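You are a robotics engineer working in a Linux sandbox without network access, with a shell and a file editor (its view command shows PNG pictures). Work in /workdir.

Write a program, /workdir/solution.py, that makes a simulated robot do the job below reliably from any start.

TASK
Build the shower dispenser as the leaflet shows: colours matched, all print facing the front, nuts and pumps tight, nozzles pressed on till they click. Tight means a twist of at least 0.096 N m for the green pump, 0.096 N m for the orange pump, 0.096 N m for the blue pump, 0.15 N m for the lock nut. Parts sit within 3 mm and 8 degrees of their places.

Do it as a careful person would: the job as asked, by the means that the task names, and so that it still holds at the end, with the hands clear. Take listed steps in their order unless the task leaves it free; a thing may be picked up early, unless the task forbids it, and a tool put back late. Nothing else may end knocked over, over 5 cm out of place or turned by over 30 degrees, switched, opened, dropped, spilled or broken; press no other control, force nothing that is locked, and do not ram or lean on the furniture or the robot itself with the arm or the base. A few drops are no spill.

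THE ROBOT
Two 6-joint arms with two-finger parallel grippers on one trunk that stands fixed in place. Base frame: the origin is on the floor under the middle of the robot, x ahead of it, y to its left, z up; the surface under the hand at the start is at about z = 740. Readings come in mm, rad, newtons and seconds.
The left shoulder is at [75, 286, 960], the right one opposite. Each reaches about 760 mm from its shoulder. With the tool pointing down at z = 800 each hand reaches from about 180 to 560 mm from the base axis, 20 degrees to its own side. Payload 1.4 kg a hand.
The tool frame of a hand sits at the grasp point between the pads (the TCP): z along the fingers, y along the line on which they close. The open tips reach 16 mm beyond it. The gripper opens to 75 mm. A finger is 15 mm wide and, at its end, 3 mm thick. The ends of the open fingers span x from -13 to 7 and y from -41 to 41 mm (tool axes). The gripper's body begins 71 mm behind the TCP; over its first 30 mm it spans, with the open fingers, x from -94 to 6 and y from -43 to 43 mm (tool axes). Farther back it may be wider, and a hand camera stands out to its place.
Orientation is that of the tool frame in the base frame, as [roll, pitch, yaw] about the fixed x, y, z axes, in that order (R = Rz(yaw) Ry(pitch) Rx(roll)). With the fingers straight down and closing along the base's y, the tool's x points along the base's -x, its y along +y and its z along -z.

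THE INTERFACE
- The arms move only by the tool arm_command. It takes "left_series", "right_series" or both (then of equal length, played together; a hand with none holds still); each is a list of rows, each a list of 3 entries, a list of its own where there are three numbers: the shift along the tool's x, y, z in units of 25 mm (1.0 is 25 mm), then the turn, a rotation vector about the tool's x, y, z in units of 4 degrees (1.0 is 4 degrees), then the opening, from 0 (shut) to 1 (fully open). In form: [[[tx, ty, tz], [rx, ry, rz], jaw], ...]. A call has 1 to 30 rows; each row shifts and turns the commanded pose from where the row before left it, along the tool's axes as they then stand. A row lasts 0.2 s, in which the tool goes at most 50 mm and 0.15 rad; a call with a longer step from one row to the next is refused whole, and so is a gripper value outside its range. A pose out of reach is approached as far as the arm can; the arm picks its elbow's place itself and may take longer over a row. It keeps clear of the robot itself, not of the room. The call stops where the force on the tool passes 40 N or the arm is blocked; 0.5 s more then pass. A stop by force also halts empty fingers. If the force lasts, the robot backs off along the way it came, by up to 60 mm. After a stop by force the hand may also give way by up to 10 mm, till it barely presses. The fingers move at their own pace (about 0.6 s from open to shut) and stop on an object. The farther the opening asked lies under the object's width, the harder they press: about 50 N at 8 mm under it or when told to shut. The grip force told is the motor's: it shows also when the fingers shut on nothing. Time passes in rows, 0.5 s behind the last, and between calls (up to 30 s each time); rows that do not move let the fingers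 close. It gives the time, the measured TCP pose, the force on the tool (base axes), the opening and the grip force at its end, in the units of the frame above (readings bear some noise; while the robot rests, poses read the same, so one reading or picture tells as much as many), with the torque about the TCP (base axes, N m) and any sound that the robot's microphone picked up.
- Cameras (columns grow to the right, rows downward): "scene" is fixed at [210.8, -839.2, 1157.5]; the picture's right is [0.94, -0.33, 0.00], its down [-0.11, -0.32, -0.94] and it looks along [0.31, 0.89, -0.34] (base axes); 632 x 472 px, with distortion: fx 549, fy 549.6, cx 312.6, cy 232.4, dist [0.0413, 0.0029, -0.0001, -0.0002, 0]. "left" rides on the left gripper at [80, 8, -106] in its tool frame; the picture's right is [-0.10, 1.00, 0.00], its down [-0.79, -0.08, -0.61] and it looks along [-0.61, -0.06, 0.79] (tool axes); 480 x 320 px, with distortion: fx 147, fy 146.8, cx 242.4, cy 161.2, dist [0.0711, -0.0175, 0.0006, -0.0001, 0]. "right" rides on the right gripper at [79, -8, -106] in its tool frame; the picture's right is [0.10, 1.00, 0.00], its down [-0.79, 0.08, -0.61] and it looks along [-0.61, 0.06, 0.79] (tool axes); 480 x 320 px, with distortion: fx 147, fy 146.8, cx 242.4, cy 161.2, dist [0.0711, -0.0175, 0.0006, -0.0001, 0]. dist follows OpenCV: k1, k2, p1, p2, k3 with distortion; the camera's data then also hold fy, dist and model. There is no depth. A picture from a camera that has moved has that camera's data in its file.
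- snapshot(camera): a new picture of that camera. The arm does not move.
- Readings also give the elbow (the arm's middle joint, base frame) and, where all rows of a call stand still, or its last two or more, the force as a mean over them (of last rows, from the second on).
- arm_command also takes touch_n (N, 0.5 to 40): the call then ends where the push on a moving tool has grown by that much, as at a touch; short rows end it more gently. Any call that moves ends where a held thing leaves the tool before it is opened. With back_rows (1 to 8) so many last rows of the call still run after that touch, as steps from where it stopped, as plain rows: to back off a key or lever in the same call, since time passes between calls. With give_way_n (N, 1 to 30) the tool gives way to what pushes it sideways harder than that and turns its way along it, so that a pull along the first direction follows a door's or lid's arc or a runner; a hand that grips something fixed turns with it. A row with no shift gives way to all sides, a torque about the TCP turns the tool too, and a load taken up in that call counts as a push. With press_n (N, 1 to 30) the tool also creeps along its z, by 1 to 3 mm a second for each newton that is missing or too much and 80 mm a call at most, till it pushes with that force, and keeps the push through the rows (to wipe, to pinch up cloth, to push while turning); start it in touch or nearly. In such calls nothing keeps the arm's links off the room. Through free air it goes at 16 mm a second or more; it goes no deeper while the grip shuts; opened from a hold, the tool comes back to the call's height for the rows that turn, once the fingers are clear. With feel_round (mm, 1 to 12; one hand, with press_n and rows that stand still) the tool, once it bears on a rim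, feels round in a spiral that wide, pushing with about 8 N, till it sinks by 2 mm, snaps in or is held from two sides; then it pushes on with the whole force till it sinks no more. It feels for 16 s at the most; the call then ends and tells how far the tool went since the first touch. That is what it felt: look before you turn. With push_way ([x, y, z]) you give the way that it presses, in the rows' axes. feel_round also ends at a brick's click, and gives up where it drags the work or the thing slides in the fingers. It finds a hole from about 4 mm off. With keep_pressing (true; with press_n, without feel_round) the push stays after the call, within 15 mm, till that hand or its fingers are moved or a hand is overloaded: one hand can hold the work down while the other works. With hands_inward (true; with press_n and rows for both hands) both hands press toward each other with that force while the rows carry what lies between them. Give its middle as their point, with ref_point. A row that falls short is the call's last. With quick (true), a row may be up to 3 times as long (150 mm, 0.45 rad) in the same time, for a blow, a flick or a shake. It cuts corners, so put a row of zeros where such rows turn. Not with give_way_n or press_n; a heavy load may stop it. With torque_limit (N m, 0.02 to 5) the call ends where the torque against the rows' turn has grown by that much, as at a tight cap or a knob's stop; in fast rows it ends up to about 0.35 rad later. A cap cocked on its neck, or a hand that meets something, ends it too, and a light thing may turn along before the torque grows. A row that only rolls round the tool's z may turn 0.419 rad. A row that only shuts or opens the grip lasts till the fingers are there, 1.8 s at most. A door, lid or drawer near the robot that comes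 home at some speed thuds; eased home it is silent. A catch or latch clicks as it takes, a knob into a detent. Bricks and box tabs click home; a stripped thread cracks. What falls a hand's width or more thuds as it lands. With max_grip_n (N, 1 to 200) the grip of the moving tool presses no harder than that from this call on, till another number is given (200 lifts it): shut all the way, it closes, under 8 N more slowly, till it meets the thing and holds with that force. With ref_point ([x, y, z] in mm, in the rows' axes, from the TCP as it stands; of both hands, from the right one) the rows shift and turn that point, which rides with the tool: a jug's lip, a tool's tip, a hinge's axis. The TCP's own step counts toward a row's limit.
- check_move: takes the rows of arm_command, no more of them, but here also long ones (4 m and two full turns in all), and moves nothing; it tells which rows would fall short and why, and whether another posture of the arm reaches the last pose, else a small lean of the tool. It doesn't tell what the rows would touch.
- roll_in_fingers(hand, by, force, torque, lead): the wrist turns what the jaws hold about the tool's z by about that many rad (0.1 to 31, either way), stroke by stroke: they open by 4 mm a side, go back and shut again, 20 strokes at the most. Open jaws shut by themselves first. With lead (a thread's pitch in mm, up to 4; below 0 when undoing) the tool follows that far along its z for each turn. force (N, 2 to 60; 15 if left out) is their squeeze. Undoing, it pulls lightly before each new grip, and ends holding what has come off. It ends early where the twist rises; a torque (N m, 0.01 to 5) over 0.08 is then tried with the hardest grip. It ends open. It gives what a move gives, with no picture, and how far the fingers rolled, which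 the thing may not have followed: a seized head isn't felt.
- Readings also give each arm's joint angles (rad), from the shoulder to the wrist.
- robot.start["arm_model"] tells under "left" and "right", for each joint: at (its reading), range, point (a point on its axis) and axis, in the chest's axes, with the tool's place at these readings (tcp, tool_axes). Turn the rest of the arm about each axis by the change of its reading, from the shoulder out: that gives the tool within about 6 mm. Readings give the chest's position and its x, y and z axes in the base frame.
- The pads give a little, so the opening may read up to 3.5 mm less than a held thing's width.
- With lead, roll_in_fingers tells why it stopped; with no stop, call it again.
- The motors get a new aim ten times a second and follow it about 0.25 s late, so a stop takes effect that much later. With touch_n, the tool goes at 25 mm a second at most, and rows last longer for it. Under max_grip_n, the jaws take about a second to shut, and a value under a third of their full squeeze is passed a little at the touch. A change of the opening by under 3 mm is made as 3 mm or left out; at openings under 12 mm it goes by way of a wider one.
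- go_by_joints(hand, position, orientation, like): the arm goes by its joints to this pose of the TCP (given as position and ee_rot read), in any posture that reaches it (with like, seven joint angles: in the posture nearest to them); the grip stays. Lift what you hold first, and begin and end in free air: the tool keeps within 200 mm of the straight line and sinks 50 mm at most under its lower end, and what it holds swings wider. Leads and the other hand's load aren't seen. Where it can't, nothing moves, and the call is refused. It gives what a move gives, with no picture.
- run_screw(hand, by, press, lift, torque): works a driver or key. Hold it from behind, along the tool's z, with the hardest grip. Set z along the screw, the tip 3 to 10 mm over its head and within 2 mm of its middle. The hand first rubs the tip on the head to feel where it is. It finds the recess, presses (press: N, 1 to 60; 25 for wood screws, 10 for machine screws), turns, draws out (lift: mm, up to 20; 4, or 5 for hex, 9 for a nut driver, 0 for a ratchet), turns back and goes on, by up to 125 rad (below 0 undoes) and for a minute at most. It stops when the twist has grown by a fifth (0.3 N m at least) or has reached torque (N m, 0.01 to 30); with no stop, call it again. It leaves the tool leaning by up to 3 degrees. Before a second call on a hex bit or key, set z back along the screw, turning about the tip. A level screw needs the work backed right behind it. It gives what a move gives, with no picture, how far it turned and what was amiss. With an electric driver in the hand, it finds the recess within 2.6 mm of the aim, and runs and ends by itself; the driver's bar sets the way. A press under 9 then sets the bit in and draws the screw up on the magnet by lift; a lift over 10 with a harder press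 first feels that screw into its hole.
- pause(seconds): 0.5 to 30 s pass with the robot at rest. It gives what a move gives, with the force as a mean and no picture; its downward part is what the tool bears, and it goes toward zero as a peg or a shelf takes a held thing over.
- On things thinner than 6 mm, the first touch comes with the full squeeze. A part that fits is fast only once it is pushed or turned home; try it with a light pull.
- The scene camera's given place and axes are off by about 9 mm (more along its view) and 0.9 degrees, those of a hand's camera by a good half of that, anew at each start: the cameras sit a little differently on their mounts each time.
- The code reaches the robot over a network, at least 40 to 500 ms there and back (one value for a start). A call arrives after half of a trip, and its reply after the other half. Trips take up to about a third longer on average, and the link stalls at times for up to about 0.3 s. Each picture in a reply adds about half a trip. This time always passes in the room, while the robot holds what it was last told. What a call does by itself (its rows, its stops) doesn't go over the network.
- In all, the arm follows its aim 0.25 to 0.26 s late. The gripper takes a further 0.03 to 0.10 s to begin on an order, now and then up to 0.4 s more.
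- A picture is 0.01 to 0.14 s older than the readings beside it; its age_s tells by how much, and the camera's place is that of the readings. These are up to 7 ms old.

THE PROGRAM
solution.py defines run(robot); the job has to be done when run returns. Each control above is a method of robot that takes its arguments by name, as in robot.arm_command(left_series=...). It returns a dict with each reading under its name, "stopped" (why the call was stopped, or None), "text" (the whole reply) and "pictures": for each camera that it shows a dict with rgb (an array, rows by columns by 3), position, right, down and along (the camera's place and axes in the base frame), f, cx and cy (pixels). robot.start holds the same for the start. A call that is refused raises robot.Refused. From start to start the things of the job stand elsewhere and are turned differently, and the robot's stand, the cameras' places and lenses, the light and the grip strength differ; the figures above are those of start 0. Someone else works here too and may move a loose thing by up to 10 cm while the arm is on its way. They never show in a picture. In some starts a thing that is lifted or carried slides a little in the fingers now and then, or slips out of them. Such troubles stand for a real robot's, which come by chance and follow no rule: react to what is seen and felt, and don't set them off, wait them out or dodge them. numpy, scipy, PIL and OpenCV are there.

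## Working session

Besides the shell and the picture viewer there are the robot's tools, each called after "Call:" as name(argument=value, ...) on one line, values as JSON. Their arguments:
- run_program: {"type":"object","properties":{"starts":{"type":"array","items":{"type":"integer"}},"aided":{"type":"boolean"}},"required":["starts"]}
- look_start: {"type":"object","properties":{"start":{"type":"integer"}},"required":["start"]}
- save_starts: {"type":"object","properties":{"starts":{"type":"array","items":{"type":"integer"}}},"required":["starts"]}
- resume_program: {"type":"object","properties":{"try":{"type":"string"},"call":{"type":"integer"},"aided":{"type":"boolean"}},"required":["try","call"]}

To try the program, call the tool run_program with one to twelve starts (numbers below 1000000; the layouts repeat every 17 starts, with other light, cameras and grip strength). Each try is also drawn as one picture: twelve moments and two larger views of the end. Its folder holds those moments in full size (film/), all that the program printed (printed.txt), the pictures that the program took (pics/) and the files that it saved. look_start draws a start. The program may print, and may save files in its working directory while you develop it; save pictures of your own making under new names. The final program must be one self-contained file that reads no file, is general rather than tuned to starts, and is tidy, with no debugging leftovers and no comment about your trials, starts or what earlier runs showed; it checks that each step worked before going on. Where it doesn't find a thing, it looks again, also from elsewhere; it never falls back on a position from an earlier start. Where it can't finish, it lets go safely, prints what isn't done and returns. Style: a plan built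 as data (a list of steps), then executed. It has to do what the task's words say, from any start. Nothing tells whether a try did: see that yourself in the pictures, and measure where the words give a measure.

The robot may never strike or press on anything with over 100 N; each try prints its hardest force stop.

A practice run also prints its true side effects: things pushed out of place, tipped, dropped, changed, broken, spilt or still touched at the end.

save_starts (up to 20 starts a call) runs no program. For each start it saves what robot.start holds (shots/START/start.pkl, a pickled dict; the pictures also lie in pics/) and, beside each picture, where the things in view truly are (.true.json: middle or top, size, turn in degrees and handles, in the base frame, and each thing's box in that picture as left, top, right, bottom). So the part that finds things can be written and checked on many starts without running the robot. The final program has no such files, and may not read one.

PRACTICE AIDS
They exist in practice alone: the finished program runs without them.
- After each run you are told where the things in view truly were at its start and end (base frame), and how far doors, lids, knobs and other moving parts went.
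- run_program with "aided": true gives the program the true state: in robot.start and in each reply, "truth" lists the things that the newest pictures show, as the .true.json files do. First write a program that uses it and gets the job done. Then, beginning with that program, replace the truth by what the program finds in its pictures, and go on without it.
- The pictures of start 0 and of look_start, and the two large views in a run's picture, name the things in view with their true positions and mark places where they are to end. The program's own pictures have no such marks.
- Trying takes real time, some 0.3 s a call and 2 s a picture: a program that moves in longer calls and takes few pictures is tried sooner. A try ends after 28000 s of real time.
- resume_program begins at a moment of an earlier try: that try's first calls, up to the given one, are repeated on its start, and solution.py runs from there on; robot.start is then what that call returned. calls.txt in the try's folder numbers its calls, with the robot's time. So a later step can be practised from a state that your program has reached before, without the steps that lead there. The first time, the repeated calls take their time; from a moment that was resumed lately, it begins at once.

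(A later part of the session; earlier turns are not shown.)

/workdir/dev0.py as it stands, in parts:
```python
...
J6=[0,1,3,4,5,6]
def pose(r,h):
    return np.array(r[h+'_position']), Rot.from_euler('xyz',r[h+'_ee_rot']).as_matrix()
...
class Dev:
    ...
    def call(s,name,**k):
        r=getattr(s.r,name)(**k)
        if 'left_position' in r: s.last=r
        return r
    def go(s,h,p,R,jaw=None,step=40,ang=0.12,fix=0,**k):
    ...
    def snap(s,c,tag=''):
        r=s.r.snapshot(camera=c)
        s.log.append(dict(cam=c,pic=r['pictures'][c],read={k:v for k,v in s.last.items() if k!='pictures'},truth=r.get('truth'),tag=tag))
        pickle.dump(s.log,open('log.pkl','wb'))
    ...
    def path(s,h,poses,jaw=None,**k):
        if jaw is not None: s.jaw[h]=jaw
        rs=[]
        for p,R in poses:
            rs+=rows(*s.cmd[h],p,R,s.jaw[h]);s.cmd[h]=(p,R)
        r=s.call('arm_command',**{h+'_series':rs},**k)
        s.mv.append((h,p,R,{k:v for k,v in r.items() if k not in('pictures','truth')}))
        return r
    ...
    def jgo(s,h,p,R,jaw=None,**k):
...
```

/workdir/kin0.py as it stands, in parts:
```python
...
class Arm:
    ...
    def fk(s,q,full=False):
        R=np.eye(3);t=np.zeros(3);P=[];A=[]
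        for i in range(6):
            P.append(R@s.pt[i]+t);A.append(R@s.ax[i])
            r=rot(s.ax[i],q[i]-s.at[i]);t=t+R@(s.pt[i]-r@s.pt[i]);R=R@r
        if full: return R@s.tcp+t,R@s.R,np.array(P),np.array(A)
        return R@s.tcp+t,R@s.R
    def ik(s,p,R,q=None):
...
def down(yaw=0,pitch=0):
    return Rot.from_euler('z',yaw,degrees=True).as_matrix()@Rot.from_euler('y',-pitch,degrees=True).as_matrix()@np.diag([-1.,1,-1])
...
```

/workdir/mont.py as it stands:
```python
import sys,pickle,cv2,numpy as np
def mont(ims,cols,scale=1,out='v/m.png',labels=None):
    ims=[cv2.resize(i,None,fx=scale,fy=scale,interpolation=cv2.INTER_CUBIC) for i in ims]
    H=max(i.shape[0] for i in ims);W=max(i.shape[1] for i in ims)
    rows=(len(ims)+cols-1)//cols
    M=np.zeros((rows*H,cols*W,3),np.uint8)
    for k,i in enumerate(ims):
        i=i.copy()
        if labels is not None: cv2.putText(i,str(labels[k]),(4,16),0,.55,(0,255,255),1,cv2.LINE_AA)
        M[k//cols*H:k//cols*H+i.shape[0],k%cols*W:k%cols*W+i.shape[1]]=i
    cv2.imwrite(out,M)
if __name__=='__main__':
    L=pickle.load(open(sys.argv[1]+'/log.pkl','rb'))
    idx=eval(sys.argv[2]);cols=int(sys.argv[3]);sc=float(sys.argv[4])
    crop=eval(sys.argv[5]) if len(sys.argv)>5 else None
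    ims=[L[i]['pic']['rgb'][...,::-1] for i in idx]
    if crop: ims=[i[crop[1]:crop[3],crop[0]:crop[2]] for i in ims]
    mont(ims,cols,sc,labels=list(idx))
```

```bash
cd /workdir; head -32 runs/007_start0/printed.txt | cut -c1-230; python3 - <<'E'
import pickle,numpy as np
r=pickle.load(open('/workdir/runs/007_start0/rec.pkl','rb'))
L=np.array([x[2]-x[1] for x in r[1:12]]);T=np.array([x[4].T@x[3] for x in r[1:12]])
for j in range(6): print(j,np.polyfit(L[:,j],T[:,j],1),np.std(T[:,j]-np.polyval(np.polyfit(L[:,j],T[:,j],1),L[:,j])))
E
tail -5 runs/007_start0/calls.txt | cut -c1-300
```

```text
a [ 332.5 -402.3  801.4] lag [ 6.  1.  7.  1.  1. -0.] tau [ 0.1  -0.24 -0.21 -0.04 -0.05 -0.01] F [0.28 0.18 0.72]
touch [ 333.4 -402.9  755. ] lag [  6.  11.  11. -13.   2.   4.] tau [ 0.05 -1.83 -0.93  0.16  0.08  0.05] F [0.14 0.26 6.42]
[0, 0, -5]None [ 333.1 -403.2  754.9] lag [ 3. 17.  7. -9. -4. -2.] tau [ 0.15 -1.19 -0.11  0.48 -0.03  0.08] F [-1.26  1.13  5.17]
[0, 0, -10]None [ 333.2 -402.9  754.4] lag [  1.  32.  16. -18. -12.  -2.] tau [ 0.02 -2.78 -1.75  0.06  0.1  -0.02] F [ 1.24 -0.38  9.28]
[0, 0, -20]None [ 333.3 -402.2  753.5] lag [ -1.  62.  35. -39. -25.  -2.] tau [-0.02 -4.73 -2.59  0.36  0.16  0.01] F [ 0.89 -0.35 16.42]
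[0, 0, -28]None [ 333.1 -401.7  752.4] lag [ -1.  86.  46. -51. -33.  -0.] tau [-0.21 -6.58 -3.65  0.47  0.39 -0.05] F [ 1.27 -1.25 22.76]
[0, 5, -24]None [ 333.2 -400.2  752.7] lag [  13.   74.   52.  -33. -103.   19.] tau [-1.2  -5.47 -3.07  0.33  0.96 -0.15] F [ 0.05 -4.29 18.69]
[0, -5, -24]None [ 332.7 -405.2  753.2] lag [-12.  69.  34. -65.  43. -16.] tau [ 1.07 -4.76 -2.05  0.81 -0.44  0.16] F [ 0.51  3.73 17.77]
[5, 0, -24]None [ 334.4 -401.3  753.5] lag [   5.   63.   17. -104.  -48.    5.] tau [-0.3  -4.46 -1.62  1.01  0.42  0.01] F [-1.77 -0.36 17.34]
[-5, 0, -24]None [ 328.5 -402.6  751.9] lag [-1. 84. 60.  6. -3.  4.] tau [ 0.35 -6.9  -5.03 -0.49  0.   -0.03] F [ 5.37 -0.73 21.19]
[0, 0, -10]None [ 332.9 -403.4  754.3] lag [  5.  32.  16. -19.  -6.   6.] tau [ 0.27 -2.31 -0.83  0.49  0.02  0.02] F [-0.63  1.12  8.88]
[0, 0, 0]None [ 333.5 -402.3  755.4] lag [-1.  1.  1. -3.  3.  3.] tau [-0.11 -0.48 -0.19  0.09  0.04 -0.01] F [-0.26 -0.31  1.83]
up [ 328.5 -399.   784.3] lag [ -0. -25.   7.  -1.   3.   1.] tau [-0.15  0.21 -0.05 -0.2   0.05 -0.05] F [ 0.27 -0.75 -1.23]
t: 33.9
left_position: [264.2, 73.0, 1008.7]
left_ee_rot: [3.141, 0.007, 3.138]
left_wrist_force: [0.3, 0.2, 0.1]
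left_wrist_torque: [0.03, 0.01, -0.03]
left_opening: 75.0
left_finger_force: 0.1
left_
touchstop [ 333.8 -400.7  755.5] lag [   0.  104.   21. -120.    4.    2.] tau [-0.09 -0.11 -0.1  -0.02  0.02 -0.02] F [ 0.03 -0.35  0.33]
up40 [ 332.8 -399.   791.7] lag [ -4. -14.   0.   3.   1.  -2.] tau [-0.06  0.26  0.09 -0.12 -0.02 -0.04] F [ 0.01 -0.32 -1.2 ]
dn30 [ 338.1 -400.6  769.3] lag [-4.  9.  8. -5.  1. -0.] tau [-0.01 -0.25 -0.13  0.03  0.02 -0.02] F [-0.01 -0.09  0.9 ]
t: 43.5
left_position: [264.2, 73.0, 1008.7]
left_ee_rot: [3.141, 0.007, 3.138]
left_wrist_force: [-0.7, -0.1, 0.4]
left_mean force: [-0.05, 0.27, 0.0]
left_wrist_torque: [0.0, 0.02, -0.01]
left_opening: 75.0
left_finger_force: 0.1
0 [-70.38978372   0.12088708] 0.2946820106724718
1 [-70.24779506  -0.37289448] 0.36899359592753483
2 [-7.31616415e+01 -2.27788334e-02] 0.43448351883905695
3 [-10.43953011   0.01470159] 0.20431274828383827
4 [-9.33173924e+00 -5.01035851e-03] 0.05349828254847195
5 [-7.85633694  0.02094315] 0.040768198527573435
41 55.4 s pause
42 56.6 s arm_command
43 57.7 s pause
44 58.8 s arm_command
45 59.9 s pause
```

View /workdir/runs/007_start0/film.png

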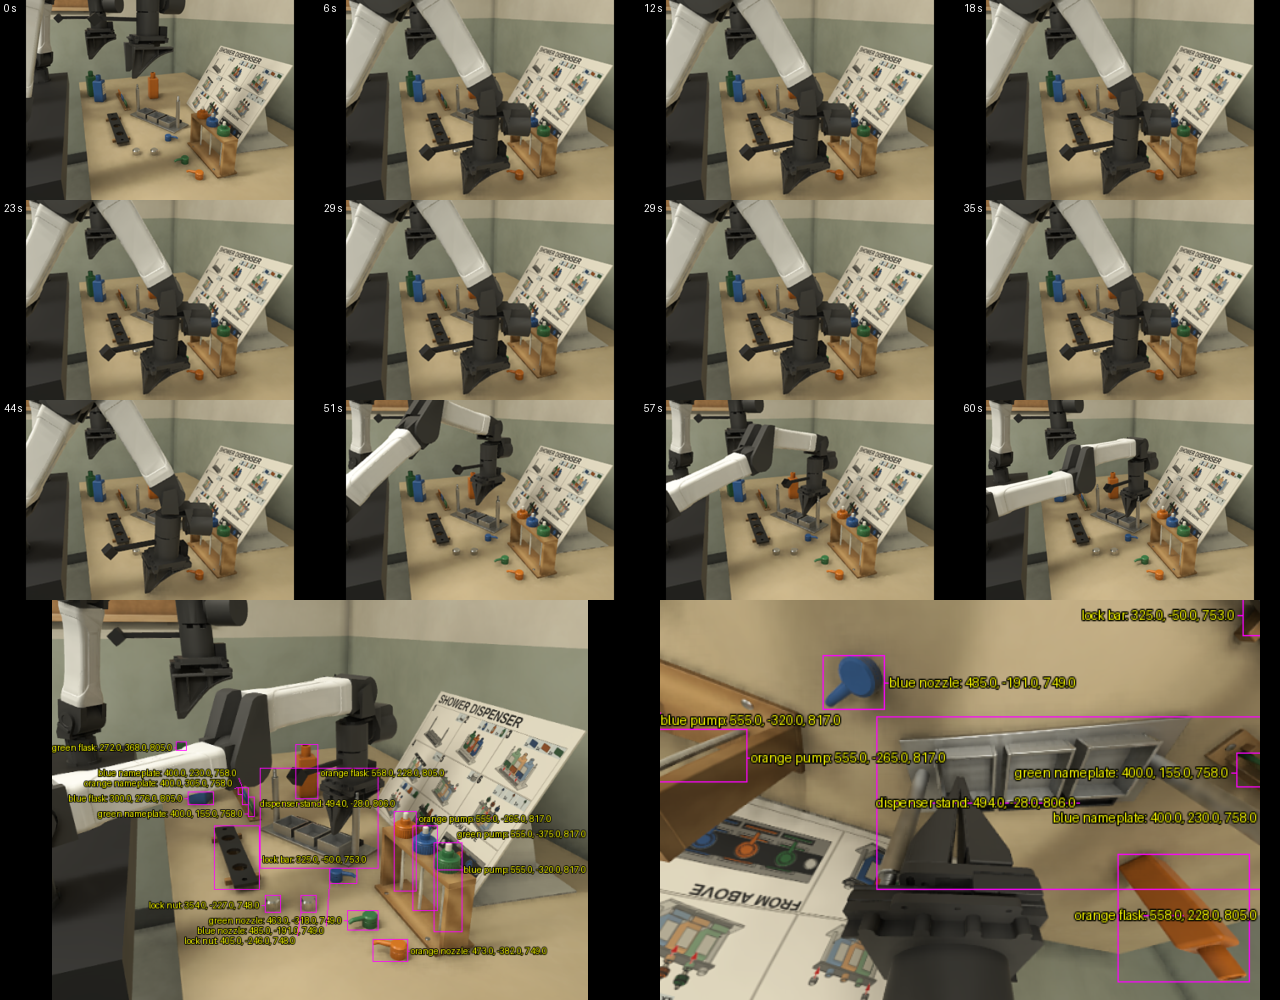

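```bash
cd /workdir; cat > solution.py <<'E'
import sys; sys.path.insert(0,'/workdir')
from dev0 import *
def run(robot):
    d=Dev(robot);d.quiet=True;h='right';A=d.arm[h]
    def note(tag):
        r=d.call('pause',seconds=0.5)
        p,R=pose(r,h);q=A.ik(p,R,np.array(r[h+'_joint angles'])[J6]);qc=A.ik(*d.cmd[h],q)
        print(tag,p,'lag',((qc-q)*1000).round(0),'F',r[h+'_mean force'],r[h+'_wrist_torque'],r[h+'_opening'])
    T={t['name']:t for t in robot.start['truth']};S=np.array(T['dispenser stand']['centre'])
    d.jgo('left',[280,330,990],down())
    p=S+[8,0,0];p[2]=920;R=down();d.jgo(h,p,R,0);p[2]=800;d.go(h,p,R);d.snap(h);p[2]=768;d.go(h,p,R,step=8);note('before')
    for i in range(1,7):
        r=d.go(h,p+np.array([12*i,0,0]),R,step=8);note('push '+str(r['stopped']))
    d.snap(h)
    d.go(h,p+[50,0,0],R);d.go(h,p+[50,0,150],R);d.snap(h)
E
```

```text
(no output)
```

Call:
run_program(starts=[16], aided=true)

```text
start 16: the program ran to its end; ended at 27 s after 22 calls; force stops 0; side effects: none; picture: runs/008_start16/film.png
truly, at the start (base frame, mm): dispenser stand middle [371.0, -42.0, 806.0], turned -93.0 degrees; green flask middle [240.0, 227.0, 805.0], turned -165.0 degrees; green nameplate middle [350.0, 155.0, 758.0], turned -90.0 degrees; orange flask middle [549.0, 60.0, 805.0], turned 164.0 degrees; orange nameplate middle [350.0, 305.0, 758.0], turned -90.0 degrees; blue flask middle [452.0, 330.0, 805.0], turned -28.0 degrees; blue nameplate middle [350.0, 230.0, 758.0], turned -90.0 degrees; lock bar middle [275.0, -50.0, 753.0], turned -90.0 degrees; green pump middle [505.0, -375.0, 817.0], turned -90.0 degrees; green nozzle middle [438.0, -222.0, 749.0], turned -97.0 degrees; orange pump middle [505.0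, -265.0, 817.0], turned -90.0 degrees; orange nozzle middle [314.0, -314.0, 749.0], turned -55.0 degrees; blue pump middle [505.0, -320.0, 817.0], turned -90.0 degrees; blue nozzle middle [522.0, -179.0, 749.0], turned 88.0 degrees; lock nut middle [236.0, -226.0, 748.0], turned -110.0 degrees; lock nut middle [319.0, -231.0, 748.0], turned -125.0 degrees
truly, at the end (base frame, mm): dispenser stand middle [371.0, -42.0, 806.0], turned -93.0 degrees; green flask middle [240.0, 227.0, 805.0], turned -165.0 degrees; green nameplate middle [350.0, 155.0, 758.0], turned -90.0 degrees; orange flask middle [549.0, 60.0, 805.0], turned 164.0 degrees; orange nameplate middle [350.0, 305.0, 758.0], turned -90.0 degrees; blue flask middle [452.0, 330.0, 805.0], turned -28.0 degrees; blue nameplate middle [350.0, 230.0, 758.0], turned -90.0 degrees; lock bar middle [275.0, -50.0, 753.0], turned -90.0 degrees; green pump middle [505.0, -375.0, 817.0], turned -90.0 degrees; green nozzle middle [438.0, -222.0, 749.0], turned -97.0 degrees; orange pump middle [505.0, -265.0, 817.0], turned -90.0 degrees; orange nozzle middle [314.0, -314.0, 749.0], turned -55.0 degrees; blue pump middle [505.0, -320.0, 817.0], turned -90.0 degrees; blue nozzle middle [522.0, -179.0, 749.0], turned 88.0 degrees; lock nut middle [236.0, -226.0, 748.0], turned -110.0 degrees; lock nut middle [319.0, -231.0, 748.0], turned -125.0 degrees
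before [381.2 -41.  773.2] lag [ 3. 13. -1.  1.  6.  2.] F [0.22, -0.17, 1.2] [0.0, 0.04, 0.01] 0.0
push None [385.  -41.1 771.2] lag [ -6.  14. -16.  -7.   8.  -7.] F [-3.84, -1.42, 0.8] [0.02, -0.06, -0.01] 0.0
push None [386.4 -41.5 772. ] lag [-14.  13. -19. -39.  21.  -9.] F [-5.66, -1.18, 1.08] [-0.02, -0.08, -0.02] 0.0
push None [387.5 -42.  772.7] lag [-20.  14. -28. -68.  39.  -9.] F [-7.43, -0.96, 1.16] [0.0, -0.06, 0.02] 0.0
push None [389.5 -42.5 774.1] lag [-24.  15. -36. -96.  54. -10.] F [-8.75, -1.24, 1.85] [-0.04, -0.06, -0.03] 0.0
push None [392.9 -42.8 776.3] lag [ -29.   15.  -38. -128.   66.  -11.] F [-10.44, -1.02, 2.06] [-0.05, -0.02, -0.01] 0.0
push None [397.  -43.3 778.4] lag [ -32.   13.  -38. -160.   77.  -11.] F [-11.72, -1.0, 2.89] [-0.06, 0.0, 0.0] 0.0
```

```bash
cd /workdir; python3 - <<'E'
import pickle,json
for l in pickle.load(open('runs/008_start16/log.pkl','rb')):
    print([t for t in l['truth'] if 'stand' in t['name']])
print([t for t in json.load(open('shots/0/pics/000_scene.true.json'))['things'] if 'stand' in t['name'] or 'bar' in t['name']])
E
cat > solution.py <<'E'
import sys; sys.path.insert(0,'/workdir')
from dev0 import *
def run(robot):
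    d=Dev(robot);d.quiet=True;h='right';A=d.arm[h]
    def note(tag):
        r=d.call('pause',seconds=0.5)
        p,R=pose(r,h);q=A.ik(p,R,np.array(r[h+'_joint angles'])[J6]);qc=A.ik(*d.cmd[h],q)
        a,B,P,X=A.fk(q,True);J=np.vstack([np.cross(X,a-P).T/1000,X.T])
        print(tag,p,'lag',((qc-q)*1000).round(0),'F',r[h+'_mean force'],r[h+'_wrist_torque'],r[h+'_opening']);return q,J
    T={t['name']:t for t in robot.start['truth']};S=np.array(T['dispenser stand']['centre'])
    d.jgo('left',[280,330,990],down())
    p=S+[8,0,0];p[2]=920;R=down();d.jgo(h,p,R,0);p[2]=800;d.go(h,p,R);p[2]=768;d.go(h,p,R,step=8);d.go(h,p+[8,0,0],R);q0,J=note('before')
    K=np.array([80,80,80,10,10,10.])
    for F in(10,14,18,22,26,30,0):
        r=d.go(h,*A.fk(q0+J[:3].T@np.array([F,0,0])/K),step=10);note(str(F)+str(r['stopped']))
        if F in(30,): d.snap(h)
    d.go(h,p+[0,0,150],R);d.snap(h)
E
```

```text
[{'name': 'dispenser stand', 'centre': [371.0, -42.0, 806.0], 'size': [240.0, 88.0, 132.0], 'yaw': -93.0, 'tilt': 0, 'foot_top_z': [740.0, 871.0]}]
[{'name': 'dispenser stand', 'centre': [371.0, -42.0, 806.0], 'size': [240.0, 88.0, 132.0], 'yaw': -93.0, 'tilt': 0, 'foot_top_z': [740.0, 871.0]}]
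[{'name': 'dispenser stand', 'centre': [371.0, -42.0, 806.0], 'size': [240.0, 88.0, 132.0], 'yaw': -93.0, 'tilt': 0, 'foot_top_z': [740.0, 871.0]}]
[{'name': 'dispenser stand', 'centre': [494.0, -27.0, 806.0], 'size': [240.0, 88.0, 132.0], 'yaw': 118.0, 'tilt': 0, 'foot_top_z': [740.0, 871.0], 'box': [245, 198, 384, 316]}, {'name': 'lock bar', 'centre': [325.0, -50.0, 753.0], 'size': [240.0, 40.0, 6.0], 'yaw': -90.0, 'tilt': 0, 'foot_top_z': [750.0, 756.0], 'box': [191, 266, 244, 341]}]
```

Call:
run_program(starts=[16], aided=true)

```text
start 16: the program ran to its end; ended at 37 s after 23 calls; force stops 0; side effects: none; picture: runs/009_start16/film.png
truly, at the start (base frame, mm): dispenser stand middle [371.0, -42.0, 806.0], turned -93.0 degrees; green flask middle [240.0, 227.0, 805.0], turned -165.0 degrees; green nameplate middle [350.0, 155.0, 758.0], turned -90.0 degrees; orange flask middle [549.0, 60.0, 805.0], turned 164.0 degrees; orange nameplate middle [350.0, 305.0, 758.0], turned -90.0 degrees; blue flask middle [452.0, 330.0, 805.0], turned -28.0 degrees; blue nameplate middle [350.0, 230.0, 758.0], turned -90.0 degrees; lock bar middle [275.0, -50.0, 753.0], turned -90.0 degrees; green pump middle [505.0, -375.0, 817.0], turned -90.0 degrees; green nozzle middle [438.0, -222.0, 749.0], turned -97.0 degrees; orange pump middle [505.0, -265.0, 817.0], turned -90.0 degrees; orange nozzle middle [314.0, -314.0, 749.0], turned -55.0 degrees; blue pump middle [505.0, -320.0, 817.0], turned -90.0 degrees; blue nozzle middle [522.0, -179.0, 749.0], turned 88.0 degrees; lock nut middle [236.0, -226.0, 748.0], turned -110.0 degrees; lock nut middle [319.0, -231.0, 748.0], turned -125.0 degrees
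truly, at the end (base frame, mm): dispenser stand middle [443.0, -37.0, 806.0], turned -91.0 degrees; green flask middle [240.0, 227.0, 805.0], turned -165.0 degrees; green nameplate middle [350.0, 155.0, 758.0], turned -90.0 degrees; orange flask middle [549.0, 60.0, 805.0], turned 164.0 degrees; orange nameplate middle [350.0, 305.0, 758.0], turned -90.0 degrees; blue flask middle [452.0, 330.0, 805.0], turned -28.0 degrees; blue nameplate middle [350.0, 230.0, 758.0], turned -90.0 degrees; lock bar middle [275.0, -50.0, 753.0], turned -90.0 degrees; green pump middle [505.0, -375.0, 817.0], turned -90.0 degrees; green nozzle middle [438.0, -222.0, 749.0], turned -97.0 degrees; orange pump middle [505.0, -265.0, 817.0], turned -90.0 degrees; orange nozzle middle [314.0, -314.0, 749.0], turned -55.0 degrees; blue pump middle [505.0, -320.0, 817.0], turned -90.0 degrees; blue nozzle middle [522.0, -179.0, 749.0], turned 88.0 degrees; lock nut middle [236.0, -226.0, 748.0], turned -110.0 degrees; lock nut middle [319.0, -231.0, 748.0], turned -125.0 degrees
before [384.4 -41.4 770.7] lag [ -2.  11. -10.  -2.   6.  -4.] F [-3.35, -1.49, 0.6] [-0.01, -0.08, -0.03] 0.0
10None [391.8 -41.4 773.5] lag [ -28.  -16.  -25. -191.   80.   -4.] F [-7.84, 0.57, 0.88] [-0.06, 0.12, -0.01] 0.0
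14None [414.5 -39.5 775.6] lag [ -29.  -16.  -35. -203.   81.   -1.] F [-7.98, 0.32, 0.34] [-0.06, 0.08, 0.01] 0.0
18None [453.4 -35.3 780.6] lag [ -23.  -22.  -31. -169.   63.   -2.] F [-7.59, -0.19, -0.24] [-0.05, 0.04, -0.01] 0.0
22None [528.1 -27.8 803.9] lag [ -1. -28.  -9. -18.  10.  -4.] F [-0.49, 0.09, -1.46] [-0.01, 0.06, 0.01] 0.0
26None [558.3 -25.1 829.1] lag [ -4. -15.  -9.  -6.   3.  -2.] F [0.64, 0.58, -1.04] [0.02, 0.06, 0.0] 0.0
30None [584.6 -25.9 849.6] lag [ -2. -17.  -4.  -6.  10.  -0.] F [1.12, 1.06, -0.99] [0.03, 0.04, -0.02] 0.0
0None [389.4 -41.1 775.8] lag [ 4. 11.  5.  1. -7. -3.] F [-0.95, -1.27, 0.93] [-0.01, -0.01, -0.04] 0.0
```

```bash
cd /workdir; python3 - <<'E'
from kin0 import *
np.set_printoptions(precision=4,suppress=True,linewidth=200)
for st in (0,7):
  S=pickle.load(open(f'shots/{st}/start.pkl','rb'))
  if st==0: print(S['arm_model']['left']); print(S['pictures']['left'].keys(),{k:v for k,v in S['pictures']['left'].items() if k!='rgb'})
  for h in('left','right'):
    A=Arm(S,h)
    p,R,P,X=A.fk(np.array([0,0,np.pi/2,np.pi/2,np.pi/2,0]),True);print(st,h,p,R.ravel());print(np.c_[P,X]); print(A.rng.T)
L=pickle.load(open('runs/006_start1/log.pkl','rb'))
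for l in L[:38:6]:
    h=l['cam'];A=Arm(S,h);r=l['read'];q=np.array(r[h+'_joint angles'])[[0,1,3,4,5,6]];p,R=A.fk(q)
    print(h,p-r[h+'_position'],r['chest position'],r['chest axes'][0],R.T@(np.array(l['pic']['position'])-r[h+'_position']))
E
```

```text
{'at': [0.74421, 0.24888, 0.0, 1.4289, 1.45857, 1.57603, 0.74072], 'range': [[-2.58309, 3.01942], [-1.53589, 2.05949], [0.0, 0.0], [0.03491, 3.05433], [-1.53589, 1.53589], [0.03491, 3.10669], [-2.05949, 2.05949]], 'point': [[60.0, 300.0, -40.9], [74.7, 286.4, 0.0], [74.7, 286.4, 0.0], [122.5, 242.4, 255.9], [306.5, 73.0, 289.4], [335.8, 46.0, 215.6], [307.0, 72.8, 180.1]], 'axis': [[0.0, 0.0, -1.0], [0.6774, 0.7356, 0.0], [0.0, 0.0, 0.0], [0.6774, 0.7356, 0.0], [0.6774, 0.7356, 0.0], [0.7356, -0.6774, 0.0052], [-0.0074, -0.0003, 1.0]], 'slides': [False, False, False, False, False, False, False], 'tcp': [264.0, 73.0, 48.7], 'tool_axes': [[-1.0, 0.0035, -0.0074], [0.0035, 1.0, 0.0003], [0.0074, 0.0003, -1.0]]}
dict_keys(['position', 'right', 'down', 'along', 'f', 'cx', 'cy', 'fy', 'dist', 'model', 'age_s', 'rgb']) {'position': array([ 183.9,   81.1, 1115.4]), 'right': array([ 0.1   ,  0.995 , -0.0004]), 'down': array([ 0.7837, -0.0785,  0.6163]), 'along': array([ 0.6131, -0.0619, -0.7876]), 'f': 147.0, 'cx': 242.4, 'cy': 161.2, 'fy': 146.8, 'dist': array([ 0.0711, -0.0175,  0.0006, -0.0001,  0.    ]), 'model': 'radial', 'age_s': 0.022}
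0 left [ 281.0156  300.0065 1043.653 ] [-1.  0. -0.  0.  1. -0.  0. -0. -1.]
[[  60.      300.      919.1       0.        0.       -1.    ]
 [  80.0262  299.9532  960.        0.        1.        0.    ]
 [  79.9595  299.9665 1224.0183    0.        1.       -0.    ]
 [ 325.0572  299.9919 1284.0328    0.        1.       -0.    ]
 [ 364.513   299.9777 1210.025     1.       -0.       -0.    ]
 [ 324.9874  299.9988 1174.7311    0.        0.        1.    ]]
[[-2.5831 -1.5359  0.0349 -1.5359  0.0349 -2.0595]
 [ 3.0194  2.0595  3.0543  1.5359  3.1067  2.0595]]
0 right [ 281.0445 -300.0252 1043.6634] [-1.     -0.     -0.0001  0.      1.      0.0001  0.0001  0.0001 -1.    ]
[[  60.     -300.      919.1       0.        0.        1.    ]
 [  79.9649 -299.9574  960.        0.        1.        0.    ]
 [  80.042  -299.9895 1224.0334    0.        1.       -0.    ]
 [ 325.0563 -300.0425 1284.0039    0.        1.        0.    ]
 [ 364.4911 -299.9762 1209.9847   -1.        0.        0.    ]
 [ 325.0581 -300.0159 1174.6993   -0.0001    0.0001   -1.    ]]
[[-2.5831 -1.5359  0.0349 -1.5359  0.0349 -2.0595]
 [ 3.0194  2.0595  3.0543  1.5359  3.1067  2.0595]]
7 left [ 281.0053  299.9817 1043.7033] [-1.     -0.0001 -0.0001 -0.      1.      0.0001  0.0002  0.0001 -1.    ]
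[[  60.      300.      919.1       0.        0.       -1.    ]
 [  80.0002  299.9908  960.       -0.        1.        0.    ]
 [  79.9799  299.9808 1223.9588   -0.        1.        0.    ]
 [ 324.9514  300.0215 1283.9931   -0.        1.       -0.    ]
 [ 364.4939  300.0003 1209.9688    1.        0.       -0.0001]
 [ 324.9601  299.9805 1174.6923    0.0001   -0.0001    1.    ]]
[[-2.5831 -1.5359  0.0349 -1.5359  0.0349 -2.0595]
 [ 3.0194  2.0595  3.0543  1.5359  3.1067  2.0595]]
7 right [ 281.0138 -300.0742 1043.6865] [-1.      0.     -0.0001  0.      1.     -0.      0.0001 -0.     -1.    ]
[[  60.     -300.      919.1       0.        0.        1.    ]
 [  79.9624 -299.9748  960.        0.        1.        0.    ]
 [  80.027  -300.0208 1223.9829    0.        1.       -0.    ]
 [ 325.0548 -300.0217 1283.9981    0.        1.       -0.    ]
 [ 364.5479 -299.9918 1210.0359   -1.        0.        0.0001]
 [ 324.9928 -300.0388 1174.6973   -0.0001   -0.       -1.    ]]
[[-2.5831 -1.5359  0.0349 -1.5359  0.0349 -2.0595]
 [ 3.0194  2.0595  3.0543  1.5359  3.1067  2.0595]]
left [ 0.2959 -0.1405 -0.0837] [-0.1, 0.0, 960.0] [1.0, 0.0, 0.0] [  79.3218    7.9835 -107.1024]
left [-0.0986 -0.1489  0.3458] [-0.1, 0.0, 960.0] [1.0, 0.0, 0.0] [  79.2498    7.8161 -107.7459]
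left [0.2309 0.1075 0.2835] [-0.1, 0.0, 960.0] [1.0, 0.0, 0.0] [  79.6661    8.3089 -107.2722]
left [-0.2666 -0.1291 -0.1067] [-0.1, 0.0, 960.0] [1.0, 0.0, 0.0] [  79.7528    7.2642 -106.9111]
right [ 0.0273 -0.1701 -0.042 ] [-0.1, 0.0, 960.0] [1.0, 0.0, 0.0] [  78.8128   -7.5847 -106.4119]
right [-0.0933  0.2415 -0.272 ] [-0.1, 0.0, 960.0] [1.0, 0.0, 0.0] [  79.2877   -7.3977 -105.9932]
right [-0.378  -0.2231 -0.5913] [-0.1, 0.0, 960.0] [1.0, 0.0, 0.0] [  79.6035   -7.379  -106.6265]
```

```bash
cd /workdir; python3 -c "
import pickle;d=pickle.load(open('dims.pkl','rb'));print({k:round(float(v),1) for k,v in d.items()})"; cat t6.py | head -40; df -h /workdir | tail -1; du -sh runs/006_start1; ls runs/006_start1 runs/006_start1/pics | head -20; python3 mont.py runs/006_start1 "[0,1,5,7,9,11,15,17,19,25,35,36]" 3 0.9
```

```text
{'pt': 4.5, 'ph': 24.7, 'pitch': 62.1, 'po': 53.2, 'pw': 2.5, 'py': 7.9, 'px': 106.1, 'pd': 13.6, 'pz': 113.4, 'sd': 7.7, 'sz': 130.6, 'sl': 57.0, 'sy0': -38.4, 'sy1': -27.6, 'sh': 14.2, 'sw': 3.0, 'fh': 102.8, 'fr': 5.0, 'fb0': 3.0, 'fb1': 4.0, 'nd': 22.9, 'ni': 15.0, 'bh': 27.0, 'bs': 10.0, 'cd': 31.7, 'c0': 98.0, 'c1': 115.0, 'ud': 15.1, 'c2': 123.1, 'std': 7.2, 'td': 5.2, 'zd': 21.1, 'zh': 17.8, 'sp': 33.8, 'spw': 6.7, 'sp0': 12.4, 'sp1': 14.6, 'nud': 21.2, 'nub': 2.0, 'rl': 179.5, 'rw': 39.0, 'rt0': 98.6, 'rt1': 107.2, 'rlw': 7.5, 'rbl': 180.6, 'rbw': 62.2, 'rbt': 0.4}
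from devfit import *
cams=pickle.load(open('cams.pkl','rb'));TH=pickle.load(open('things.pkl','rb'));LL={}
def views(minq=.55):
    for run,i,T,f in cams:
        if f<minq: continue
        if run not in LL: LL[run]=pickle.load(open(f'runs/{run}/log.pkl','rb'))
        P=Picture(LL[run][i]['pic']);P.pose=T;P.cam=LL[run][i]['cam'];P.run=run;P.i=i;P.read=LL[run][i]['read']
        yield P
def avg(kind,f,xs,ys,sc,test,minq=.55,gain=1.):
    a,b=np.meshgrid(np.arange(xs[0],xs[1],1/sc),np.arange(ys[1],ys[0],-1/sc));acc=0;n=0;cnt=0
    for P in views(minq):
        m=handmask(P,0)
        for t in TH[P.run]:
            if kind in t.kind:
                for pts in f(a,b):
                    e=apply(inverse(t.pose),P.pose[:3,3])-pts[len(pts)//2,pts.shape[1]//2]
                    if not test(e): continue
                    u=P.pixels(apply(t.pose,pts)).astype(np.float32)
                    w=(cv2.remap(1-m,u,None,0)*(300/norm(e))**4)[...,None]
                    acc=acc+cv2.remap(P.rgb,u,None,cv2.INTER_CUBIC)*w;n=n+w;cnt+=1
    print(cnt)
    im=(acc/(n+1e-9)).astype(np.float32);im=im+1.0*(im-cv2.GaussianBlur(im,(0,0),sc*1.5))
    im=(255*np.clip(im*gain/255,0,1)**.7).astype(np.uint8)[...,::-1].copy()
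    for x in range(-200,200,5):
        u=int((x-xs[0])*sc);cv2.line(im,(u,0),(u,6),(0,0,255));v=int((ys[1]-x)*sc);cv2.line(im,(0,v),(6,v),(0,0,255))
        if x%10==0: cv2.putText(im,str(x),(u-8,18),0,.35,(0,0,255));cv2.putText(im,str(x),(8,v+4),0,.35,(0,0,255))
    return im
if __name__=='__main__':
    top=lambda z:lambda a,b:[np.stack([a+k*62,b,a*0+z],-1) for k in(-1,0,1)]
    ims=[avg('stand',top(z),(-36,36),(-45,45),5,lambda e:abs(e[1])<.15*e[2] and abs(e[0])<.9*e[2]) for z in(12,18,24)]
    ims+=[avg('stand',lambda a,b:[np.stack([a+k*62,a*0+y,b],-1) for k in(-1,0,1)],(-36,36),(-10,45),5,lambda e:-e[1]>.5*e[2]) for y in(-32,-19)]
    ims+=[avg('stand',lambda a,b:[np.stack([a*0+k*90,a,b],-1) for k in(-1,1)],(-45,27),(-10,45),5,lambda e:abs(e[0])>.4*e[2] and abs(e[1])<.3*e[2])]
    mont(ims,3,out='v/a.png')
/dev/vda        252G  1.7G   80G   3% /
31M	runs/006_start1
runs/006_start1:
calls.txt
film
film.png
log.pkl
mv.pkl
pics
printed.txt
solution.py

runs/006_start1/pics:
000_left.json
000_left.png
000_right.json
000_right.png
000_scene.json
000_scene.png
004_left.json
004_left.png
007_left.json
```

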